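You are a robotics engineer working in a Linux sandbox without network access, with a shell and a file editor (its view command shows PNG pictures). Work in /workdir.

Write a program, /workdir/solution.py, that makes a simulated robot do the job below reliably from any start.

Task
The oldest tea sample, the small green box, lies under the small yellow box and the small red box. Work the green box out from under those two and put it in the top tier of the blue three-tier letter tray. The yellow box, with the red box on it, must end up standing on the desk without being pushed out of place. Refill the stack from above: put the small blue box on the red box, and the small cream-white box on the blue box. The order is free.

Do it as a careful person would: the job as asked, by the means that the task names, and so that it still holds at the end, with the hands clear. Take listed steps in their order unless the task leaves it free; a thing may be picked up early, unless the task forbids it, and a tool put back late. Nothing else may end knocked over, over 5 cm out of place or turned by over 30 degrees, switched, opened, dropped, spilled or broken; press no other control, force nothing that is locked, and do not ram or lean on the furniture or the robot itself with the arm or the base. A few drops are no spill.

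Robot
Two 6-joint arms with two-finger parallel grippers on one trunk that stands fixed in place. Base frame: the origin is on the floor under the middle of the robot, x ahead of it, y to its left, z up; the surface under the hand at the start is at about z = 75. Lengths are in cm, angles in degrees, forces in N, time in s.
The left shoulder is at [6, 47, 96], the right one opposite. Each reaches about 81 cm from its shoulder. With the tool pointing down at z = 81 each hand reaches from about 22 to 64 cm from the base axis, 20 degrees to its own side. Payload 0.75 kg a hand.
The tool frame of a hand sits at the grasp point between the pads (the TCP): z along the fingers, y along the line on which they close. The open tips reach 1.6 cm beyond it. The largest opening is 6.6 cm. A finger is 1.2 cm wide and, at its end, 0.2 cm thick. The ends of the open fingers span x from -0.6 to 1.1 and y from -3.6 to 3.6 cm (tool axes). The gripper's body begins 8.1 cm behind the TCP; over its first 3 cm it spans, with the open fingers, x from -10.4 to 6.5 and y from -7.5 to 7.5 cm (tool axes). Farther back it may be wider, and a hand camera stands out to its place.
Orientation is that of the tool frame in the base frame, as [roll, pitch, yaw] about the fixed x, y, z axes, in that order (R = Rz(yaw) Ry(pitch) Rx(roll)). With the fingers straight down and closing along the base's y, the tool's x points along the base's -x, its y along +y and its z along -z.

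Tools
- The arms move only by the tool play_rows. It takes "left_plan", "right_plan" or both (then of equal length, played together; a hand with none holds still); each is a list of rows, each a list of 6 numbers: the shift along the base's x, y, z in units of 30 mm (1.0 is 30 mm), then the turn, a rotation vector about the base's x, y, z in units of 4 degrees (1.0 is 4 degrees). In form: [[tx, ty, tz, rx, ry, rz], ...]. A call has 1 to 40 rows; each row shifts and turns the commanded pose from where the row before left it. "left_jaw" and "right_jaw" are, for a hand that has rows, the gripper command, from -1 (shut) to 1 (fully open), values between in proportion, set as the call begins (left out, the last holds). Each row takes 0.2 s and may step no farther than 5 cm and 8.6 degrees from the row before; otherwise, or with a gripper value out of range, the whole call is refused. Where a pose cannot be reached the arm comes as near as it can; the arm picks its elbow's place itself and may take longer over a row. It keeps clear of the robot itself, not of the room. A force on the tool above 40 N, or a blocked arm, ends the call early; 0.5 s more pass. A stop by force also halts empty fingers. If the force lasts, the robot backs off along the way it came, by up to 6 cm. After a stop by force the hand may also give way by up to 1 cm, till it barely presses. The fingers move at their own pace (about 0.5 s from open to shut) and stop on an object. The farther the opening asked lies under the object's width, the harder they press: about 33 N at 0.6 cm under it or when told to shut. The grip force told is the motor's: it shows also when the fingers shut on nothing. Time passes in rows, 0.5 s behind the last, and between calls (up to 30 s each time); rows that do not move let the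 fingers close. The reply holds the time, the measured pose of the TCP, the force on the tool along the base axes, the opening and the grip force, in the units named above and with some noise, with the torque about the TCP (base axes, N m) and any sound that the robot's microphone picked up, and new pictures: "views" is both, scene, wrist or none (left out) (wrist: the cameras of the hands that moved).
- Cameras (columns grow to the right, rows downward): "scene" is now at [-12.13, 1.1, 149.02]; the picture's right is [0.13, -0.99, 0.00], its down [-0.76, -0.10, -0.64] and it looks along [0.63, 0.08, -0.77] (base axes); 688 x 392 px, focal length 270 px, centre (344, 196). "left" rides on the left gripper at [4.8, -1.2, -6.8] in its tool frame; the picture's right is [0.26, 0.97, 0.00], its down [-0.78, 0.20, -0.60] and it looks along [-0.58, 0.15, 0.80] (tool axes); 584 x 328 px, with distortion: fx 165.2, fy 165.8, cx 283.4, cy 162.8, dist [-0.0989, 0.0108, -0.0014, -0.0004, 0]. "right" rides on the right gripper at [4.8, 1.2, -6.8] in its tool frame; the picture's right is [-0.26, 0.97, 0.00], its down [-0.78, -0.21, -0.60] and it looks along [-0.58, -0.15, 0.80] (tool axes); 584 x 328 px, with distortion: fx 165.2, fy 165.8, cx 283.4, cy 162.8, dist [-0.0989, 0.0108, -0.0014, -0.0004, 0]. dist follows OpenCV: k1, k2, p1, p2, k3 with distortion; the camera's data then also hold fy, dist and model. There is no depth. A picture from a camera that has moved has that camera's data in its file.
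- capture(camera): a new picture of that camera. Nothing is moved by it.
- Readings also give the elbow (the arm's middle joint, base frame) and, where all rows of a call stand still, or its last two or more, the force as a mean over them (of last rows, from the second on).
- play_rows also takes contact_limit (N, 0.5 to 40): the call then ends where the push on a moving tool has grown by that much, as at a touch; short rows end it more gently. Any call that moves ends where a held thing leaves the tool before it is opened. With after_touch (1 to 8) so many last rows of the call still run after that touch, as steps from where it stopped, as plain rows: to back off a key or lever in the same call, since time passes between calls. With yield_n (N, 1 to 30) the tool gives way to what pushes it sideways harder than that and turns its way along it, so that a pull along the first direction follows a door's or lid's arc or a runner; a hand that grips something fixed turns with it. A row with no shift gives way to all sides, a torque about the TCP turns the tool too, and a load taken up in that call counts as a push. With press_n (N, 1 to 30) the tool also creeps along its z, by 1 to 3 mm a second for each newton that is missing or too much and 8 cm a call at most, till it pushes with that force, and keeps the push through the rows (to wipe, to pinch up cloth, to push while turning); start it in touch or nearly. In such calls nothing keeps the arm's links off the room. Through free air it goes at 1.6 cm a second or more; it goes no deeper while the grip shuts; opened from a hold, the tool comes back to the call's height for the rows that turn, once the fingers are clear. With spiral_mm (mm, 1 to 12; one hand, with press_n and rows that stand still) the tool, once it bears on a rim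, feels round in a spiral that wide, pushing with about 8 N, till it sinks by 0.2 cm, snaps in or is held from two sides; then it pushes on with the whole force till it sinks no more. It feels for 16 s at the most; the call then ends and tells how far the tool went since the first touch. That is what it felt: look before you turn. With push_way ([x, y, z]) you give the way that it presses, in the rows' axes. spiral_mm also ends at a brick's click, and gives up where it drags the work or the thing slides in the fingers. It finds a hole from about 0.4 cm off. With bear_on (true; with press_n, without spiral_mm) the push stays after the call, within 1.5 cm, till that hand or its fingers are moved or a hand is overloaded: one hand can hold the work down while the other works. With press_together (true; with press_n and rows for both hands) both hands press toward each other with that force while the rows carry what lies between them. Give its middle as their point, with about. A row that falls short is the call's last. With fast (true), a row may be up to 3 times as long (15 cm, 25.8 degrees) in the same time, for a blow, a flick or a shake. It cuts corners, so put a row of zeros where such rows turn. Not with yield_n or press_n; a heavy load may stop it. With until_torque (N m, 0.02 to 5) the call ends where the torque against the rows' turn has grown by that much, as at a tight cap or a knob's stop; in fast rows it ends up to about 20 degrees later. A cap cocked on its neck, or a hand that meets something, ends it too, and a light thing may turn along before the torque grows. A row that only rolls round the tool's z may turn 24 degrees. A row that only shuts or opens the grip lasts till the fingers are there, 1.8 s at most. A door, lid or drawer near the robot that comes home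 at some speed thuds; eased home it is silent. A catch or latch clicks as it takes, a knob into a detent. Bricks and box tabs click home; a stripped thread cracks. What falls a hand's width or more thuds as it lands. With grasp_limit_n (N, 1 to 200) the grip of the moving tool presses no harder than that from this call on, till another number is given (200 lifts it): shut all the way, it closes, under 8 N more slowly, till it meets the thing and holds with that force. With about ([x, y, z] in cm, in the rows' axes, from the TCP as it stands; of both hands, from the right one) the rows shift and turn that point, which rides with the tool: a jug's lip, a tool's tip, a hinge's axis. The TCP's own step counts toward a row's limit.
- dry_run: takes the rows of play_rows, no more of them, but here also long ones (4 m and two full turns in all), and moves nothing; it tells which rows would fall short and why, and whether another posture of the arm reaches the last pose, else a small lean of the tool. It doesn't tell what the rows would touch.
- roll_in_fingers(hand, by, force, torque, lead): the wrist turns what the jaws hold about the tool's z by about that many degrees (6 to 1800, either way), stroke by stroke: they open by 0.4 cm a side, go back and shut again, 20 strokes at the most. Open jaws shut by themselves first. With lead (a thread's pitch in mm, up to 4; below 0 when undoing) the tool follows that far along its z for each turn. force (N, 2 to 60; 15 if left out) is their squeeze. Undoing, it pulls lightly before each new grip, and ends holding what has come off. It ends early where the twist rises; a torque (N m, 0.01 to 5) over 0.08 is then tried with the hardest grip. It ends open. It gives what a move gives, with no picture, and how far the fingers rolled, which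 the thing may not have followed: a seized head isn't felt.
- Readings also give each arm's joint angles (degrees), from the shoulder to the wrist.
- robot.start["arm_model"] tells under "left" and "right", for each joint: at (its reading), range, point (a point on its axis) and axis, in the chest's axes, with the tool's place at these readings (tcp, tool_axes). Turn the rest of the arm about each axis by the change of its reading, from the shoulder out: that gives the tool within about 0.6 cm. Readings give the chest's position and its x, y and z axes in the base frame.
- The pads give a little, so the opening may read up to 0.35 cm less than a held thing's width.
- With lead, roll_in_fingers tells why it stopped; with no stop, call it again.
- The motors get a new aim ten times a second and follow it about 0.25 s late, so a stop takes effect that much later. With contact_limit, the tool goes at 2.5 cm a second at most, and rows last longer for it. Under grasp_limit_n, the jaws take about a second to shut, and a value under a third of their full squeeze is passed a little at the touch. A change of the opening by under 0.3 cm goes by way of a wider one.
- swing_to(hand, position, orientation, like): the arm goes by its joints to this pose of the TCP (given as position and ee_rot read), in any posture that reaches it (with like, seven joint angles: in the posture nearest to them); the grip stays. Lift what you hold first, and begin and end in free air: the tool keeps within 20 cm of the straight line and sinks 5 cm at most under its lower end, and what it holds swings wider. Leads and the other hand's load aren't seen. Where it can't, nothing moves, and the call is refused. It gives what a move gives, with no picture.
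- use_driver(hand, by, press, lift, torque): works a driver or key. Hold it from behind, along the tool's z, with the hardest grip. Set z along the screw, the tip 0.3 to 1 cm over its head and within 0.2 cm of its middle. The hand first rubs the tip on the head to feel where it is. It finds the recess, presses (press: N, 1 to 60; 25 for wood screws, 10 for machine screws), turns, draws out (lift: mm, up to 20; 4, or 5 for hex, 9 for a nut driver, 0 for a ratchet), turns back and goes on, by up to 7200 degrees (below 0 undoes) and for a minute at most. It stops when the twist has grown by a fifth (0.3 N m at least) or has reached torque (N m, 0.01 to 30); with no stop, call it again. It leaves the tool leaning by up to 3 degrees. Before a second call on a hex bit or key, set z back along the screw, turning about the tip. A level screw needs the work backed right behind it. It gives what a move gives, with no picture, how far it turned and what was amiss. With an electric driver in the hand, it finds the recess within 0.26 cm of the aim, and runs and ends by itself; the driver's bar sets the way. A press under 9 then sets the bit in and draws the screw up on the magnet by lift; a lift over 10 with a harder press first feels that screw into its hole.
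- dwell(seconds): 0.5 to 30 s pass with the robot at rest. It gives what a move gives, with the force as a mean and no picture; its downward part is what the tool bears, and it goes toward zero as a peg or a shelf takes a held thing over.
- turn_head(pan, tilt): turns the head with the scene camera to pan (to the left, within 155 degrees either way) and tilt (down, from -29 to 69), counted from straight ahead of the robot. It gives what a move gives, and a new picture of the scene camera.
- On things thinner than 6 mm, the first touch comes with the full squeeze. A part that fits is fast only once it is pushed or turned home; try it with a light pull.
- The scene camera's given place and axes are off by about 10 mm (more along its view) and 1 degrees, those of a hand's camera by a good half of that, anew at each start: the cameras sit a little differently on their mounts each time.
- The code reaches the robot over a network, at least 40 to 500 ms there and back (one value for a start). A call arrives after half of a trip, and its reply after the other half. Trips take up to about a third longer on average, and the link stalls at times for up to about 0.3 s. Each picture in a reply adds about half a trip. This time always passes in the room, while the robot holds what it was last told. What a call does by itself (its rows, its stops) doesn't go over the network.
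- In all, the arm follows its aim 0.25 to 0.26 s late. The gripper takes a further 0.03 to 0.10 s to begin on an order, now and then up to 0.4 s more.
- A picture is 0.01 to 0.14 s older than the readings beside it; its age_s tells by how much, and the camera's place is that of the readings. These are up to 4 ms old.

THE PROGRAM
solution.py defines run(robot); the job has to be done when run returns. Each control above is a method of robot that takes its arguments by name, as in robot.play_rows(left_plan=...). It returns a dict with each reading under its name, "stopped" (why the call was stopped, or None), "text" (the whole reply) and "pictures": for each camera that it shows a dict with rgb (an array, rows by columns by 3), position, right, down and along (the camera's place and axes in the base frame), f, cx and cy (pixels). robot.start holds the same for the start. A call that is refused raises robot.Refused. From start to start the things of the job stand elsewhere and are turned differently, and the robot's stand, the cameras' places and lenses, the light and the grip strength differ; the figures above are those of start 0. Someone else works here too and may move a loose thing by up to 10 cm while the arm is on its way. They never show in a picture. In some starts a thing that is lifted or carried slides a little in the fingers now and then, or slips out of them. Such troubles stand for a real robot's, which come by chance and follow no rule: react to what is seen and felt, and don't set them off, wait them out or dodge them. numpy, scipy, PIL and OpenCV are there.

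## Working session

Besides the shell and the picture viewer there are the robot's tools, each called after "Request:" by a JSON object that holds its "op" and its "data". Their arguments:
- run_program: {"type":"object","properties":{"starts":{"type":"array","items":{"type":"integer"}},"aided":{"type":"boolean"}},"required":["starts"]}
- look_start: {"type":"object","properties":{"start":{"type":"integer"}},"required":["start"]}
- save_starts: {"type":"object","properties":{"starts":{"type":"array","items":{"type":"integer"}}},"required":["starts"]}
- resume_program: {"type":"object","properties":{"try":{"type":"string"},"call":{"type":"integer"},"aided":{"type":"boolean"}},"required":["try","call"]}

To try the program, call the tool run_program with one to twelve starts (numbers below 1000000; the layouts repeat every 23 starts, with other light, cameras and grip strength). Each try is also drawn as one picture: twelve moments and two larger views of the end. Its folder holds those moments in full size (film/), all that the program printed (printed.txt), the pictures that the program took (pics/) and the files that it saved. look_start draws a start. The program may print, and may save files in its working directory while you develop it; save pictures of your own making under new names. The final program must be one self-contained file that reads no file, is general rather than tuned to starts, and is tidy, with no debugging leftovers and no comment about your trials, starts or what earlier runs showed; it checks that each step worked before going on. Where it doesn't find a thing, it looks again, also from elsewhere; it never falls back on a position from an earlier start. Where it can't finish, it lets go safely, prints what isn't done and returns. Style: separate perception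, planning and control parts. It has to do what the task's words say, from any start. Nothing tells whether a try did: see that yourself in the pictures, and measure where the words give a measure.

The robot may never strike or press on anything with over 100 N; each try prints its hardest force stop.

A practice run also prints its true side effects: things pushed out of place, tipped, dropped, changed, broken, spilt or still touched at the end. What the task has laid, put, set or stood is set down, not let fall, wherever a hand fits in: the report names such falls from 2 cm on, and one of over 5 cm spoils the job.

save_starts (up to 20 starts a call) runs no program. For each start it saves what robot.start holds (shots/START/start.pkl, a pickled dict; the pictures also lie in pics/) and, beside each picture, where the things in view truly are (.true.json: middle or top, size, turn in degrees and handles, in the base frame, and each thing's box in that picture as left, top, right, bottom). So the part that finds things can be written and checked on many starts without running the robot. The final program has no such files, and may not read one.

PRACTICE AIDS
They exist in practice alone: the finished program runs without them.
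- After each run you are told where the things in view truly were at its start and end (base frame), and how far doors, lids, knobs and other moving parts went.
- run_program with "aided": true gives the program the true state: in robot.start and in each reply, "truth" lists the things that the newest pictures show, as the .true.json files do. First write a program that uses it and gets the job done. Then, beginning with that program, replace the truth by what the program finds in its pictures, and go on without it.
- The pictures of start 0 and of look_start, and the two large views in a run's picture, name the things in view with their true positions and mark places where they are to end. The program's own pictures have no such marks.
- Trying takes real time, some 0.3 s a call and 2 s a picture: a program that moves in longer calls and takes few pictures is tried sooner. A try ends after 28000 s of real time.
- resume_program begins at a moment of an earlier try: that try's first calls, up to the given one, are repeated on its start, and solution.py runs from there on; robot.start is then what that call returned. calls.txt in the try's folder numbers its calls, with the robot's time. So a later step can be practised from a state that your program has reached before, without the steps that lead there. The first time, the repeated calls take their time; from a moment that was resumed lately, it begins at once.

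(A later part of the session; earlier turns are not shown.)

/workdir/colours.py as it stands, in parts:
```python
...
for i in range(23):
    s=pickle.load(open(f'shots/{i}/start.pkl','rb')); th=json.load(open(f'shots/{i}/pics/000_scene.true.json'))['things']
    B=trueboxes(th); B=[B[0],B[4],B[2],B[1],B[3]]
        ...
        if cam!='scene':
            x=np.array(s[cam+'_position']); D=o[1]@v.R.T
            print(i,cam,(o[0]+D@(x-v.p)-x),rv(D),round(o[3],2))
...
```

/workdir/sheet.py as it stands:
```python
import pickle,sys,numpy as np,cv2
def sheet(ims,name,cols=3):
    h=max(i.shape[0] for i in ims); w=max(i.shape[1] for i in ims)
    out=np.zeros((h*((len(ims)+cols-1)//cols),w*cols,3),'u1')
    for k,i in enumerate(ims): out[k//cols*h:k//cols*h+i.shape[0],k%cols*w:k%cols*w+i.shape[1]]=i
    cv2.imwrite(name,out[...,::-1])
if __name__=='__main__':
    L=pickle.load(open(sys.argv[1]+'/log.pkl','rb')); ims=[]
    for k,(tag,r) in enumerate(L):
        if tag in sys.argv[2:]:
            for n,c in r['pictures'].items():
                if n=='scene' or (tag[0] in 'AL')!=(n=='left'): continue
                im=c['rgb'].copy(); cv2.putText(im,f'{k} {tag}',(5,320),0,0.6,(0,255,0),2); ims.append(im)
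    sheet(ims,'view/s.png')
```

```bash
mkdir -p /workdir/src; cd /workdir; cat > src/a_geometry.py <<'EOF'
"""Works the green tea box out from under its stack, files it in the letter tray, refills the stack.

The left hand holds the yellow box, with the red one on it, just clear of the green box while the
right hand slides that out, and then sets the two down where they stood. Every grip and set-down is
lined up with the hand's own camera. Lengths are in cm, angles in degrees, poses are 4 x 4 matrices.
"""
import itertools
from dataclasses import dataclass

import cv2
import numpy as np
from scipy.spatial import cKDTree
from scipy.spatial.transform import Rotation

# ======================================================================================
# Geometry
# ======================================================================================

DESK = 75.0
BOX = np.array([3.75, 3.0, 2.25])      # half sizes of a tea box: length, width, height
TIER = np.array([12.0, 15.0, 2.5])     # half sizes of a tier of the tray
TIER_PITCH = 10.8
TIER_FLOOR = 0.4
OPEN = 6.6
HANDS = ("left", "right")

# Sections of a finger in the tool frame: z, x from, x to, inner and outer y beyond half the opening.
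FINGER = np.array([[-7.5, -1.7, 2.1, 0.55, 2.55], [-5.6, -1.7, 2.1, 0.55, 2.55],
                   [-5.2, -2.6, 3.1, 0.55, 2.55], [-4.0, -2.5, 3.0, 0.45, 2.4],
                   [-2.0, -1.6, 2.0, 0.3, 1.8], [0.0, -0.9, 1.3, 0.1, 0.9],
                   [1.6, -0.4, 0.9, 0.0, 0.25]])
TIP = 1.6


def rot(vector):
    return Rotation.from_rotvec(vector, degrees=True).as_matrix()


def rotvec(matrix):
    return Rotation.from_matrix(matrix).as_rotvec(degrees=True)


def frame(position=(0, 0, 0), rotation=np.eye(3)):
    pose = np.eye(4)
    pose[:3, :3], pose[:3, 3] = rotation, position
    return pose


def level(position, yaw):
    return frame(position, rot([0, 0, yaw]))


def inverse(pose):
    return frame(-pose[:3, :3].T @ pose[:3, 3], pose[:3, :3].T)


def apply(pose, points):
    return points @ pose[:3, :3].T + pose[:3, 3]


def twist(step, pivot):
    """The motion that turns by step[3:] about the pivot and then shifts by step[:3]."""
    turn = rot(step[3:])
    return frame(pivot + step[:3] - turn @ pivot, turn)


def difference(start, end):
    """The shift and the rotation vector that lead from one pose to another."""
    return np.r_[end[:3, 3] - start[:3, 3], rotvec(end[:3, :3] @ start[:3, :3].T)]


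def stepped(pose, step):
    return twist(np.asarray(step, float), pose[:3, 3]) @ pose


def shifted(pose, shift):
    return frame(pose[:3, 3] + shift, pose[:3, :3])


def heading(pose):
    """The direction in plan that lies square to the pose's y axis: a box's or a hand's yaw."""
    return np.degrees(np.arctan2(-pose[0, 1], pose[1, 1]))


def wrap(angle, period=360):
    return (angle + period / 2) % period - period / 2


def ramp(value, zero, one):
    return np.clip((value - zero) / (one - zero), 0, 1)


class Thing:
    """A rigid thing made of cuboids, each given by its middle and its half sizes."""

    def __init__(self, colour, pose, parts, doubt=(0.0, 0.0)):
        self.colour, self.pose = colour, pose
        self.parts = [(np.array(middle, float), np.array(half, float)) for middle, half in parts]
        self.doubt = doubt      # how well its place and its yaw are known

    @property
    def place(self):
        return self.pose[:3, 3]

    def at(self, pose):
        return Thing(self.colour, pose, self.parts, self.doubt)

    def distance(self, points):
        """Signed distance of the points from its surface."""
        local = apply(inverse(self.pose), points)
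        beyond = [np.abs(local - middle) - half for middle, half in self.parts]
        return np.min([np.linalg.norm(np.maximum(b, 0), axis=-1) + np.minimum(b.max(-1), 0)
                       for b in beyond], axis=0)

    def hides(self, eye, points):
        """Which of the points it hides from the eye."""
        back = inverse(self.pose)
        start = apply(back, eye)
        rays = apply(back, points) - start + 1e-9
        hidden = np.zeros(len(points), bool)
        for middle, half in self.parts:
            low, high = (middle - half + 0.08 - start) / rays, (middle + half - 0.08 - start) / rays
            enter, leave = np.minimum(low, high).max(1), np.maximum(low, high).min(1)
            hidden |= (enter < leave) & (enter > 0) & (enter < 1)
        return hidden

    def edges(self, eye):
        """Points on the edges that face the eye, each with its edge's direction and, where the
        edge is part of the outline, the direction that leads out of the outline."""
        found = []
        for middle, half in self.parts:
            seen_from = apply(inverse(self.pose), eye) - middle
            for axis, side, other_side in itertools.product(range(3), (-1, 1), (-1, 1)):
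                signs = np.roll([0, side, other_side], axis)
                faces = np.count_nonzero(signs * seen_from > half)
                if not faces:
                    continue
                along = np.eye(3)[axis]
                outward = np.cross(along, signs * half - seen_from)
                outward *= (faces == 1) * np.sign(outward @ signs) / np.linalg.norm(outward)
                end = half[axis] - 0.4
                steps = np.linspace(-end, end, int(np.ceil(4 * end ** 0.7)))
                points = middle + signs * half + steps[:, None] * along
                found += [(point, along, outward) for point in points]
        points, along, outward = np.array(found).transpose(1, 0, 2)
        turn = self.pose[:3, :3].T
        return apply(self.pose, points), along @ turn, outward @ turn


def tea_box(colour, pose, doubt=(1.0, 5.0)):
    return Thing(colour, pose, [((0, 0, 0), BOX)], doubt)


def letter_tray(pose, doubt=(1.5, 3.0)):
    return Thing("tray", pose, [((0, 0, TIER[2] + tier * TIER_PITCH), TIER) for tier in range(3)], doubt)


# The plate on which the robot's own arms are mounted.
PLATE = Thing("dark", frame((-2.5, 0, 79.8)), [((0, 0, 0), (20, 45, 3.5))])
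EOF
cat > src/b_perception.py <<'EOF'


# ======================================================================================
# Perception
# ======================================================================================

# The outline of a fingertip as the hand's camera sees it (x, y beyond half the opening, z).
TIP_OUTLINE = np.array([[[1.9, 1.6, -1.4], [0.9, 0.25, 1.55]],
                        [[0.8, 0.0, 1.6], [-0.3, 0.0, 1.6]],
                        [[-0.45, 0.0, 1.5], [-1.6, 0.3, -1.6]]])


def sample(image, pixels):
    """The image's values at the pixels (an array of at least two dimensions plus u, v)."""
    flat = pixels.reshape(len(pixels), -1, 2).astype(np.float32)
    values = cv2.remap(image, flat[..., 0], flat[..., 1], cv2.INTER_LINEAR)
    return values.reshape(pixels.shape[:-1] + image.shape[2:])


def colour_maps(image):
    """For each colour of the job, how well each pixel fits it (0 to 1)."""
    hue, sat, value = cv2.split(cv2.cvtColor(image / 255, cv2.COLOR_RGB2HSV))

    def band(low, high, soft):
        return ramp(np.abs(wrap(hue - (low + high) / 2)) - (high - low) / 2, soft, -soft)

    wooden = (hue > 30) & (hue < 50) & (sat > 0.35) & (sat < 0.7) & (value > 0.3)
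    wood = np.median(sat[wooden]) if wooden.any() else 0.55
    lit = ramp(value, 0.06, 0.12)
    maps = {"red": band(-22, 16, 4) * ramp(sat, 0.14, 0.28) * lit,
            "green": band(60, 165, 5) * ramp(sat, 0.15, 0.28) * lit,
            "yellow": band(35, 60, 3) * ramp(sat, wood + 0.08, wood + 0.2) * lit,
            "blue": band(188, 220, 3) * ramp(sat, 0.2, 0.35) * lit,
            "tray": band(220, 250, 3) * ramp(sat, 0.22, 0.38) * lit,
            "white": ramp(sat, 0.8 * wood, 0.55 * wood) * ramp(value, 0.25, 0.42),
            "dark": ramp(value * (1 + 2 * sat * band(15, 65, 5)), 0.6, 0.42)
            * ramp(value * sat, 0.16, 0.1)}
    return {name: fit.astype(np.float32) for name, fit in maps.items()}


class Fingertips:
    """The outline of a hand's two fingertips, in the tool frame."""
    colour = "dark"

    def __init__(self, opening, pose=np.eye(4)):
        self.opening, self.pose = opening, pose

    def at(self, pose):
        return Fingertips(self.opening, pose)

    def hides(self, eye, points):
        return np.zeros(len(points), bool)

    def edges(self, eye):
        found = []
        for side, (start, end) in itertools.product((-1, 1), TIP_OUTLINE):
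            start, end, middle = ((point + (0, self.opening / 2, 0)) * (1, side, 1)
                                  for point in (start, end, np.array([0.3, 0.5, 0.0])))
            along = (end - start) / np.linalg.norm(end - start)
            outward = np.cross(along, start - eye)
            outward *= np.sign(outward @ (start - middle)) / np.linalg.norm(outward)
            found += [(point, along, outward) for point in np.linspace(start, end, 12)[1:-1]]
        return tuple(np.array(found).transpose(1, 0, 2))


class View:
    """One picture, with its lens and what is derived from its pixels."""

    def __init__(self, picture):
        self.image = cv2.GaussianBlur(picture["rgb"].astype(np.float32), (0, 0), 0.6)
        self.size = np.array(self.image.shape[1::-1])
        self.focal = np.array([picture["f"], picture.get("fy", picture["f"])])
        self.centre = np.array([picture["cx"], picture["cy"]])
        self.dist = np.array(picture.get("dist", np.zeros(5)), float)
        axes = np.array([picture["right"], picture["down"], picture["along"]]).T
        self.stated = frame(picture["position"], Rotation.from_matrix(axes).as_matrix())
        self.colours = colour_maps(self.image)
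        self.gradient = [cv2.Sobel(self.image, cv2.CV_32F, *order) / 8 for order in ((1, 0), (0, 1))]
        self.free_depth = np.full(self.image.shape[:2], 1e3, np.float32)

    def pixels(self, local):
        """Projects points given in the camera's own frame."""
        depth = np.maximum(local[..., 2], 0.05)
        x, y = (np.clip(local[..., axis] / depth, -4, 4) for axis in (0, 1))
        k1, k2, p1, p2, k3 = self.dist
        r2 = x * x + y * y
        gain = 1 + r2 * (k1 + r2 * (k2 + r2 * k3))
        bent = np.stack([x * gain + 2 * p1 * x * y + p2 * (r2 + 2 * x * x),
                         y * gain + 2 * p2 * x * y + p1 * (r2 + 2 * y * y)], -1)
        return bent * self.focal + self.centre

    def project(self, camera, points):
        return self.pixels(apply(inverse(camera), points))

    def mask_fingers(self, mount, opening):
        """Notes where, and from what depth on, the hand's own fingers block the view."""
        for side, index in itertools.product((-1, 1), reversed(range(len(FINGER) - 1))):
            corners = np.array([(x, side * (opening / 2 + y), z) for z, *span in FINGER[index:index + 2]
                                for x in span[:2] for y in span[2:]])
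            local = apply(inverse(mount), corners)
            hull = cv2.convexHull(np.round(self.pixels(local)).astype(np.int32))
            cv2.fillConvexPoly(self.free_depth, hull, float(local[:, 2].mean()))
        self.free_depth = cv2.erode(self.free_depth, np.ones((7, 7)))

    def shows(self, camera, points, blockers):
        """Which of the points lie in the picture with nothing known in front of them."""
        local = apply(inverse(camera), points)
        pixels = self.pixels(local)
        shown = (local[:, 2] > 1) & (pixels > 3).all(1) & (pixels < self.size - 4).all(1)
        shown &= sample(self.free_depth, pixels[:, None])[:, 0] > local[:, 2]
        for thing in blockers:
            shown &= ~thing.hides(camera[:3, 3], points)
        return shown


@dataclass
class Guess:
    """A pose as expected: how far it may be off (shift, turn), and the point it would turn about."""
    pose: np.ndarray
    sigma: np.ndarray
    pivot: np.ndarray

    def motion(self, step):
        return twist(step * self.sigma, self.pivot)


def spread(shift, turn):
    return np.repeat([shift, turn], 3).astype(float)


def planar(shift, turn):
    return np.array([shift, shift, 0, 0, 0, turn], float)


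@dataclass
class Match:
    """Edges of a group of things, paired with edges in a picture."""
    points: np.ndarray      # on the things, as they were expected to lie
    pixels: np.ndarray
    normals: np.ndarray
    weights: np.ndarray
    group: Guess
    state: np.ndarray       # errors of the camera and of the group, in units of their sigmas
    support: float = 0.0    # share of the outline in view that the picture bears out
    seen: float = 0.0       # length of outline borne out, in sample points


class Tracker:
    """Fits the edges of a rigid group of things to one picture."""

    def __init__(self, view, camera, things, group, blockers=()):
        self.view, self.camera, self.things, self.group = view, camera, things, group
        self.blockers = list(blockers)
        self.random = np.random.default_rng(0)

    def edges(self, state, in_view=True):
        """The camera relative to the unmoved group, and the edge points that it would see."""
        camera = self.camera.motion(state[:6]) @ self.camera.pose
        back = inverse(self.group.motion(state[6:]))
        camera, blockers = back @ camera, [b.at(back @ b.pose) for b in self.blockers]
        found = [thing.edges(camera[:3, 3]) for thing in self.things]
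        colours = np.concatenate([[t.colour] * len(f[0]) for t, f in zip(self.things, found)])
        points, along, outward = (np.concatenate(column) for column in zip(*found))
        if in_view:
            keep = self.view.shows(camera, points, self.things + blockers)
        else:
            keep = ~np.any([t.hides(camera[:3, 3], points) for t in self.things + blockers], axis=0)
            keep &= apply(inverse(camera), points)[:, 2] > 1
        return camera, points[keep], along[keep], outward[keep], colours[keep]

    def project_many(self, states, points):
        eye, group = states[:, :6] * self.camera.sigma, states[:, 6:] * self.group.sigma
        moved = (points - self.group.pivot) @ rot(group[:, 3:]).transpose(0, 2, 1)
        moved += (self.group.pivot + group[:, :3] - eye[:, :3] - self.camera.pivot)[:, None]
        return self.view.pixels(apply(inverse(self.camera.pose),
                                      moved @ rot(eye[:, 3:]) + self.camera.pivot))

    def search(self, widths=(1.3, 1.0, 0.7, 0.5, 0.35, 0.25), count=700):
        """Cross-entropy search for the state whose outline best encloses the things' colours."""
        mean, cover, best = np.zeros(12), np.eye(12) * 1.5, 0.0
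        for width in widths:
            camera, points, _, outward, colours = self.edges(mean, in_view=False)
            outline = np.flatnonzero(outward.any(1))
            if len(outline) < 6:
                return mean, 0.0
            outline = outline[::1 + len(outline) // 70]
            points, outward, colours = points[outline], outward[outline], colours[outline]
            depths = apply(inverse(camera), points)[:, 2]
            reach = max(1.3, width * self.view.focal[0] / np.median(depths))
            offsets = outward * (reach * depths / self.view.focal[0])[:, None]
            known = (self.view.free_depth > depths.min()).astype(np.float32)
            states = self.random.multivariate_normal(mean, cover, count, method="cholesky")
            scores = -0.004 * (states ** 2).sum(1)
            for colour in sorted(set(colours)):
                own = colours == colour
                blurred = cv2.GaussianBlur(self.view.colours[colour], (0, 0), reach / 2)
                inner, outer = (sample(np.dstack([blurred, known]),
                                       self.project_many(states, points[own] + sign * offsets[own]))
                                for sign in (-1, 1))
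                contrast = (inner[..., 0] - outer[..., 0]) * inner[..., 1] * outer[..., 1]
                scores += contrast.sum(1) / len(points)
            elite = np.argsort(-scores)[:count // 16]
            mean, best = states[elite].mean(0), scores[elite[0]]
            cover = 1.3 * np.cov(states[elite].T) + 0.08 * cover
        return mean, best

    def pair(self, state, reach):
        """Pairs each edge point with the likeliest edge across it in the picture."""
        camera, points, along, outward, colours = self.edges(state)
        if len(points) < 8:
            return None
        view = self.view
        pixels = view.project(camera, points)
        tangents = view.project(camera, points + 0.02 * along) - pixels
        lengths = np.linalg.norm(tangents, axis=1)
        tangents /= lengths[:, None] + 1e-9
        normals = tangents[:, ::-1] * (1, -1)
        flip = ((view.project(camera, points + 0.02 * outward) - pixels) * normals).sum(1) < 0
        normals[flip] *= -1
        offsets = np.arange(-8, 8.01, 0.25)
        line = pixels[:, None] + offsets[:, None] * normals[:, None]
        across = sum(sample(view.gradient[axis], line + side * tangents[:, None]) * normals[:, None, [axis]]
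                     for axis in (0, 1) for side in (-1, 0, 1))
        strength = np.linalg.norm(across, axis=-1) / 3
        peaks = (strength >= np.roll(strength, 1, 1)) & (strength >= np.roll(strength, -1, 1))
        outline = outward.any(1)
        inner, outer = np.zeros((2,) + strength.shape)
        for colour in set(colours):
            own = colours == colour
            inner[own], outer[own] = (sample(view.colours[colour], line[own] + side * normals[own, None])
                                      for side in (-2, 2))
        fits = np.where(outline[:, None], (0.15 + 0.85 * inner) * (1 - 0.6 * outer), 0.4)
        merit = peaks * fits * strength / (strength + 12)
        chosen = np.arange(len(points)), (merit * np.exp(-0.5 * (offsets / reach) ** 2)).argmax(1)
        density = np.minimum(1, lengths / 0.02 / 3)
        match = Match(points, line[chosen], normals, merit[chosen] * density, self.group, state)
        good = (np.abs(offsets[chosen[1]]) <= 1.25) & (strength[chosen] > 5) & (inner[chosen] > 0.3)
        match.seen = (good * density)[outline].sum()
        match.support = match.seen / max(density[outline].sum(), 1)
        return match

    def track(self, state=None):
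        """The group's match in the picture, or None where too little of it is in view."""
        if state is None:
            state, _ = self.search()
        for reach in (4.0, 3.0, 2.2, 1.6, 1.3, 1.2):
            match = self.pair(state, reach)
            if match is None:
                return None
            state = adjust(self.view, self.camera, [match], state, reach / 2.5)[0]
        return self.pair(state, 1.2)


def adjust(view, camera, matches, state, tolerance=0.6):
    """Robust least squares for the camera's error and that of each matched group.

    Returns these errors, in units of their sigmas, and their covariance."""
    def misses(match, state):
        relative = inverse(match.group.motion(state[6:])) @ camera.motion(state[:6]) @ camera.pose
        return ((view.project(relative, match.points) - match.pixels) * match.normals).sum(1)

    state = state.copy()
    for _ in range(4):
        normal, slope = np.eye(len(state)), state.copy()
        for index, match in enumerate(matches):
            own = np.r_[0:6, 6 + 6 * index:12 + 6 * index]
            miss = misses(match, state[own])
            jacobian = np.array([misses(match, state[own] + 1e-4 * step) - miss
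                                 for step in np.eye(12)]).T / 1e-4
            weights = 2 * match.weights / (1 + (miss / (1.5 * tolerance)) ** 2)
            normal[np.ix_(own, own)] += jacobian.T @ (jacobian * weights[:, None])
            slope[own] += jacobian.T @ (weights * miss)
        state -= np.linalg.solve(normal, slope)
    return state, np.linalg.inv(normal)
EOF
cat > lib.py <<'EOF'
import glob,pickle,json
for _f in sorted(glob.glob('/workdir/src/[a-y]_*.py')): exec(compile(open(_f).read(),_f,'exec'))
np.set_printoptions(precision=2,suppress=True,linewidth=200)
from sheet import sheet
def readpose(r,h): return frame(r[h+'_position'],Rotation.from_euler('xyz',r[h+'_ee_rot'],degrees=True).as_matrix())
def draw(rgb,view,items,crop=None,z=2):
    x,y,w,h=crop or (0,0,rgb.shape[1],rgb.shape[0])
    im=cv2.resize(rgb[y:y+h,x:x+w],None,fx=z,fy=z,interpolation=cv2.INTER_CUBIC)
    for uv,col in items:
        for u in uv: cv2.circle(im,tuple(np.round((np.clip(u,-1e4,1e4)-[x,y]+0.5)*z-0.5).astype(int)),1,col,-1)
    return im
EOF
cat > fing.py <<'EOF'
from lib import *
import lib
from scipy.optimize import least_squares
data=[]
for i in range(23):
    s=pickle.load(open(f'shots/{i}/start.pkl','rb'))
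    for h in HANDS:
        v=View(s['pictures'][h]); data.append((i,h,v,inverse(readpose(s,h))@v.stated,s['pictures'][h]['rgb']))
nom={h:np.mean([d[3] for d in data if d[1]==h],0) for h in HANDS}; print(nom)
T=lib.TIP_OUTLINE
for it in range(4):
    M=[]
    for i,h,v,m,rgb in data:
        cam=Guess(m,spread(0.4,0.45),m[:3,3]); t=Tracker(v,cam,[Fingertips(6.6)],Guess(np.eye(4),np.zeros(6),np.zeros(3)))
        M.append((t,t.track()))
    print(it,np.array([m.support for t,m in M]).mean(),np.array([m.support for t,m in M]).min())
    good=[(t,m) for t,m in M if m.support>0.5 and len(m.points)==60]
    def pts(Tn): return np.concatenate([np.linspace((a+(0,3.3,0))*(1,s,1),(b+(0,3.3,0))*(1,s,1),12)[1:-1] for s in(-1,1) for a,b in Tn])
    def res(x):
        Tn=x[:18].reshape(3,2,3); P=pts(Tn); o=[(x[:18]-T.ravel())*0.3]
        for k,(t,m) in enumerate(good):
            e=x[18+6*k:24+6*k]; c=t.camera.motion(e)@t.camera.pose
            r=((t.view.project(c,P)-m.pixels)*m.normals).sum(1); o+= [np.sqrt(2*m.weights)*r/(1+r*r)**.25,e]
        return np.concatenate(o)
    x0=np.r_[T.ravel(),np.concatenate([m.state[:6] for t,m in good])]
    sp=np.zeros((18+66*len(good),len(x0)),bool); sp[:,:18]=1
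    for k in range(len(good)): sp[18+66*k:84+66*k,18+6*k:24+6*k]=1
    s=least_squares(res,x0,jac_sparsity=sp,max_nfev=25); T[:]=s.x[:18].reshape(3,2,3)
    E=s.x[18:].reshape(-1,6)*spread(.4,.45); print(len(good),E.mean(0),E.std(0),s.fun[18:].reshape(-1,66)[:,:60].std())
print(repr(T.round(2)))
print(np.array([m.support for t,m in M]))
sheet([draw(d[4],d[2],[(t.view.project(t.camera.motion(m.state[:6])@t.camera.pose,m.points),(0,255,0))],(150,95,270,130),2) for d,(t,m) in list(zip(data,M))[:12]],'view/s.png',3)
EOF
time python3 fing.py
```

```text
{'left': array([[ 0.26, -0.78, -0.58,  4.75],
       [ 0.97,  0.21,  0.15, -1.26],
       [ 0.  , -0.6 ,  0.8 , -6.77],
       [ 0.  ,  0.  ,  0.  ,  1.  ]]), 'right': array([[-0.26, -0.78, -0.58,  4.75],
       [ 0.97, -0.21, -0.15,  1.26],
       [-0.  , -0.6 ,  0.8 , -6.78],
       [ 0.  ,  0.  ,  0.  ,  1.  ]])}
0 0.4373188405797101 0.25
4 [-0.   -0.07  0.02  0.01  0.    0.02] [0.42 0.2  0.15 0.09 0.12 0.06] 0.47153110614516475
1 0.39927536231884053 0.26666666666666666
3 [-0.01 -0.07  0.    0.03 -0.    0.  ] [0.23 0.15 0.32 0.03 0.01 0.03] 0.221155533812701
2 0.34782608695652173 0.3333333333333333
1 [ 0.03 -0.41 -0.02  0.05  0.    0.07] [0. 0. 0. 0. 0. 0.] 0.2389163052773942
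3 0.38260869565217387 0.3
7 [-0.    0.2   0.    0.12 -0.   -0.09] [0.41 0.19 0.09 0.15 0.11 0.14] 0.3319529081367342
array([[[ 0.8 , -3.16,  2.03],
        [ 1.44,  0.01, -0.5 ]],

       [[ 1.15, -0.84,  0.92],
        [ 0.67, -0.74,  0.84]],

       [[-0.08, -0.31, -2.53],
        [-0.45, -0.22, -3.66]]])
[0.33 0.35 0.37 0.35 0.38 0.33 0.55 0.38 0.52 0.38 0.33 0.33 0.33 0.33 0.33 0.37 0.43 0.33 0.55 0.38 0.32 0.33 0.33 0.33 0.33 0.35 0.33 0.33 0.43 0.35 0.52 0.48 0.53 0.33 0.33 0.35 0.33 0.35 0.45
 0.33 0.57 0.35 0.33 0.52 0.38 0.3 ]
real	0m19.442s
user	0m18.166s
sys	0m1.315s
```

View /workdir/view/s.png

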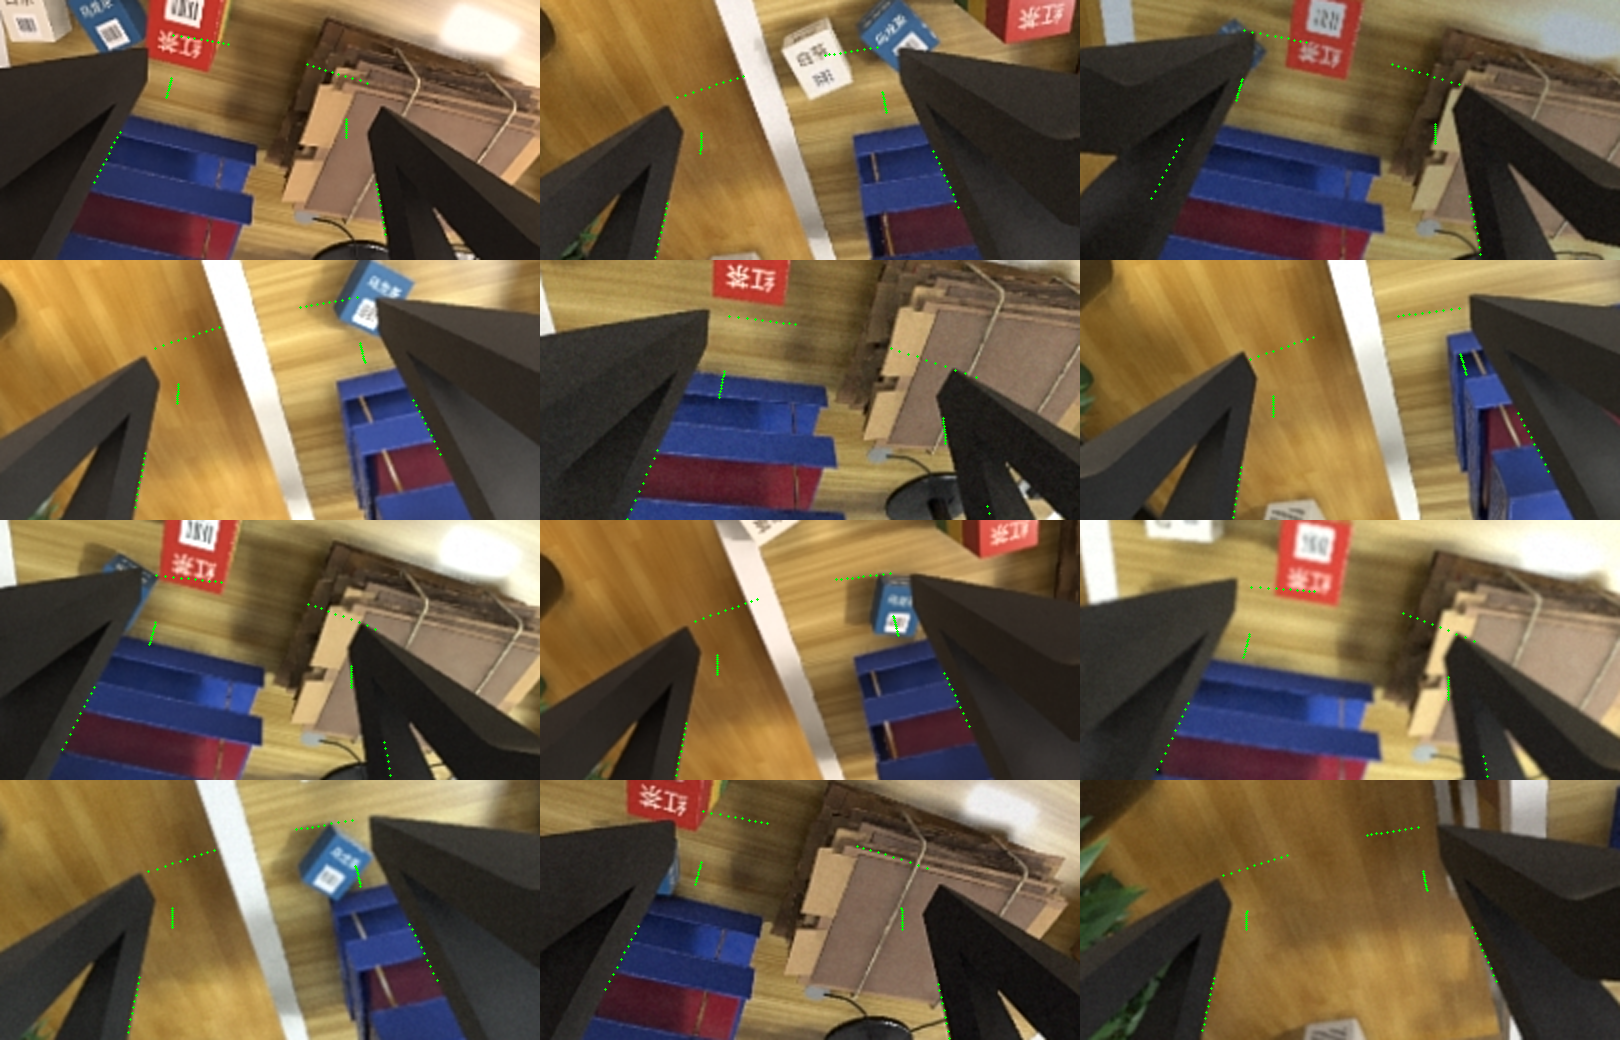

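```bash
cd /workdir; cat > fing0.py <<'EOF'
from lib import *
from scipy.optimize import least_squares
s=pickle.load(open('shots/0/start.pkl','rb')); v=View(s['pictures']['left']); m=inverse(readpose(s,'left'))@v.stated
def tri(a,b):
    r=least_squares(lambda x:(v.project(m,np.array([x*[1,-1,1]+[0,-3.3,0],x+[0,3.3,0]]))-[a,b]).ravel(),[0,0,1.]); return r.x,r.fun
A,f=tri((223,118.5),(341,149)); print(A,f)
B,f=tri((224,132.5),(334,162.5)); print(B,f)
def line(P,a,b,z):
    def res(x):
        o=[]
        for sg,q in((-1,a),(1,b)):
            u=v.project(m,(np.array([P,[x[0],x[1],z]])+[0,3.3,0])*[1,sg,1]); t=u[1]-u[0]; t/=np.linalg.norm(t); d=np.array(q)-u[0]; o.append(t[0]*d[1]-t[1]*d[0])
        return o
    r=least_squares(res,[P[0],P[1]+.3]); return np.r_[r.x,z],r.fun
print(line(A,(150,130),(395,187),-1.0)); print(line(B,(180,217.5),(344,222),-2.0))
EOF
python3 fing0.py
```

```text
[0.23 0.55 2.52] [-0.24  1.04  0.29 -1.15]
[-0.61  0.38  2.22] [-0.51  2.34  0.6  -2.58]
(array([-2.35, 11.02, -1.  ]), array([ 0., -0.]))
(array([-2.86,  1.11, -2.  ]), array([0., 0.]))
```

```bash
cd /workdir && ls && cat src/a_geometry.py
```

```text
colours.py
devhead.py
feas.py
fing.py
fing0.py
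geo0.py
lib.py
ov.py
pics
pl.py
runs
shape.py
sheet.py
shots
solution.py
src
start0
tr.py
truecam.py
view
vis0.py
"""Works the green tea box out from under its stack, files it in the letter tray, refills the stack.

The left hand holds the yellow box, with the red one on it, just clear of the green box while the
right hand slides that out, and then sets the two down where they stood. Every grip and set-down is
lined up with the hand's own camera. Lengths are in cm, angles in degrees, poses are 4 x 4 matrices.
"""
import itertools
from dataclasses import dataclass

import cv2
import numpy as np
from scipy.spatial import cKDTree
from scipy.spatial.transform import Rotation

# ======================================================================================
# Geometry
# ======================================================================================

DESK = 75.0
BOX = np.array([3.75, 3.0, 2.25])      # half sizes of a tea box: length, width, height
TIER = np.array([12.0, 15.0, 2.5])     # half sizes of a tier of the tray
TIER_PITCH = 10.8
TIER_FLOOR = 0.4
OPEN = 6.6
HANDS = ("left", "right")

# Sections of a finger in the tool frame: z, x from, x to, inner and outer y beyond half the opening.
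FINGER = np.array([[-7.5, -1.7, 2.1, 0.55, 2.55], [-5.6, -1.7, 2.1, 0.55, 2.55],
                   [-5.2, -2.6, 3.1, 0.55, 2.55], [-4.0, -2.5, 3.0, 0.45, 2.4],
                   [-2.0, -1.6, 2.0, 0.3, 1.8], [0.0, -0.9, 1.3, 0.1, 0.9],
                   [1.6, -0.4, 0.9, 0.0, 0.25]])
TIP = 1.6


def rot(vector):
    return Rotation.from_rotvec(vector, degrees=True).as_matrix()


def rotvec(matrix):
    return Rotation.from_matrix(matrix).as_rotvec(degrees=True)


def frame(position=(0, 0, 0), rotation=np.eye(3)):
    pose = np.eye(4)
    pose[:3, :3], pose[:3, 3] = rotation, position
    return pose


def level(position, yaw):
    return frame(position, rot([0, 0, yaw]))


def inverse(pose):
    return frame(-pose[:3, :3].T @ pose[:3, 3], pose[:3, :3].T)


def apply(pose, points):
    return points @ pose[:3, :3].T + pose[:3, 3]


def twist(step, pivot):
    """The motion that turns by step[3:] about the pivot and then shifts by step[:3]."""
    turn = rot(step[3:])
    return frame(pivot + step[:3] - turn @ pivot, turn)


def difference(start, end):
    """The shift and the rotation vector that lead from one pose to another."""
    return np.r_[end[:3, 3] - start[:3, 3], rotvec(end[:3, :3] @ start[:3, :3].T)]


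def stepped(pose, step):
    return twist(np.asarray(step, float), pose[:3, 3]) @ pose


def shifted(pose, shift):
    return frame(pose[:3, 3] + shift, pose[:3, :3])


def heading(pose):
    """The direction in plan that lies square to the pose's y axis: a box's or a hand's yaw."""
    return np.degrees(np.arctan2(-pose[0, 1], pose[1, 1]))


def wrap(angle, period=360):
    return (angle + period / 2) % period - period / 2


def ramp(value, zero, one):
    return np.clip((value - zero) / (one - zero), 0, 1)


class Thing:
    """A rigid thing made of cuboids, each given by its middle and its half sizes."""

    def __init__(self, colour, pose, parts, doubt=(0.0, 0.0)):
        self.colour, self.pose = colour, pose
        self.parts = [(np.array(middle, float), np.array(half, float)) for middle, half in parts]
        self.doubt = doubt      # how well its place and its yaw are known

    @property
    def place(self):
        return self.pose[:3, 3]

    def at(self, pose):
        return Thing(self.colour, pose, self.parts, self.doubt)

    def distance(self, points):
        """Signed distance of the points from its surface."""
        local = apply(inverse(self.pose), points)
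        beyond = [np.abs(local - middle) - half for middle, half in self.parts]
        return np.min([np.linalg.norm(np.maximum(b, 0), axis=-1) + np.minimum(b.max(-1), 0)
                       for b in beyond], axis=0)

    def hides(self, eye, points):
        """Which of the points it hides from the eye."""
        back = inverse(self.pose)
        start = apply(back, eye)
        rays = apply(back, points) - start + 1e-9
        hidden = np.zeros(len(points), bool)
        for middle, half in self.parts:
            low, high = (middle - half + 0.08 - start) / rays, (middle + half - 0.08 - start) / rays
            enter, leave = np.minimum(low, high).max(1), np.maximum(low, high).min(1)
            hidden |= (enter < leave) & (enter > 0) & (enter < 1)
        return hidden

    def edges(self, eye):
        """Points on the edges that face the eye, each with its edge's direction and, where the
        edge is part of the outline, the direction that leads out of the outline."""
        found = []
        for middle, half in self.parts:
            seen_from = apply(inverse(self.pose), eye) - middle
            for axis, side, other_side in itertools.product(range(3), (-1, 1), (-1, 1)):
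                signs = np.roll([0, side, other_side], axis)
                faces = np.count_nonzero(signs * seen_from > half)
                if not faces:
                    continue
                along = np.eye(3)[axis]
                outward = np.cross(along, signs * half - seen_from)
                outward *= (faces == 1) * np.sign(outward @ signs) / np.linalg.norm(outward)
                end = half[axis] - 0.4
                steps = np.linspace(-end, end, int(np.ceil(4 * end ** 0.7)))
                points = middle + signs * half + steps[:, None] * along
                found += [(point, along, outward) for point in points]
        points, along, outward = np.array(found).transpose(1, 0, 2)
        turn = self.pose[:3, :3].T
        return apply(self.pose, points), along @ turn, outward @ turn


def tea_box(colour, pose, doubt=(1.0, 5.0)):
    return Thing(colour, pose, [((0, 0, 0), BOX)], doubt)


def letter_tray(pose, doubt=(1.5, 3.0)):
    return Thing("tray", pose, [((0, 0, TIER[2] + tier * TIER_PITCH), TIER) for tier in range(3)], doubt)


# The plate on which the robot's own arms are mounted.
PLATE = Thing("dark", frame((-2.5, 0, 79.8)), [((0, 0, 0), (20, 45, 3.5))])
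```

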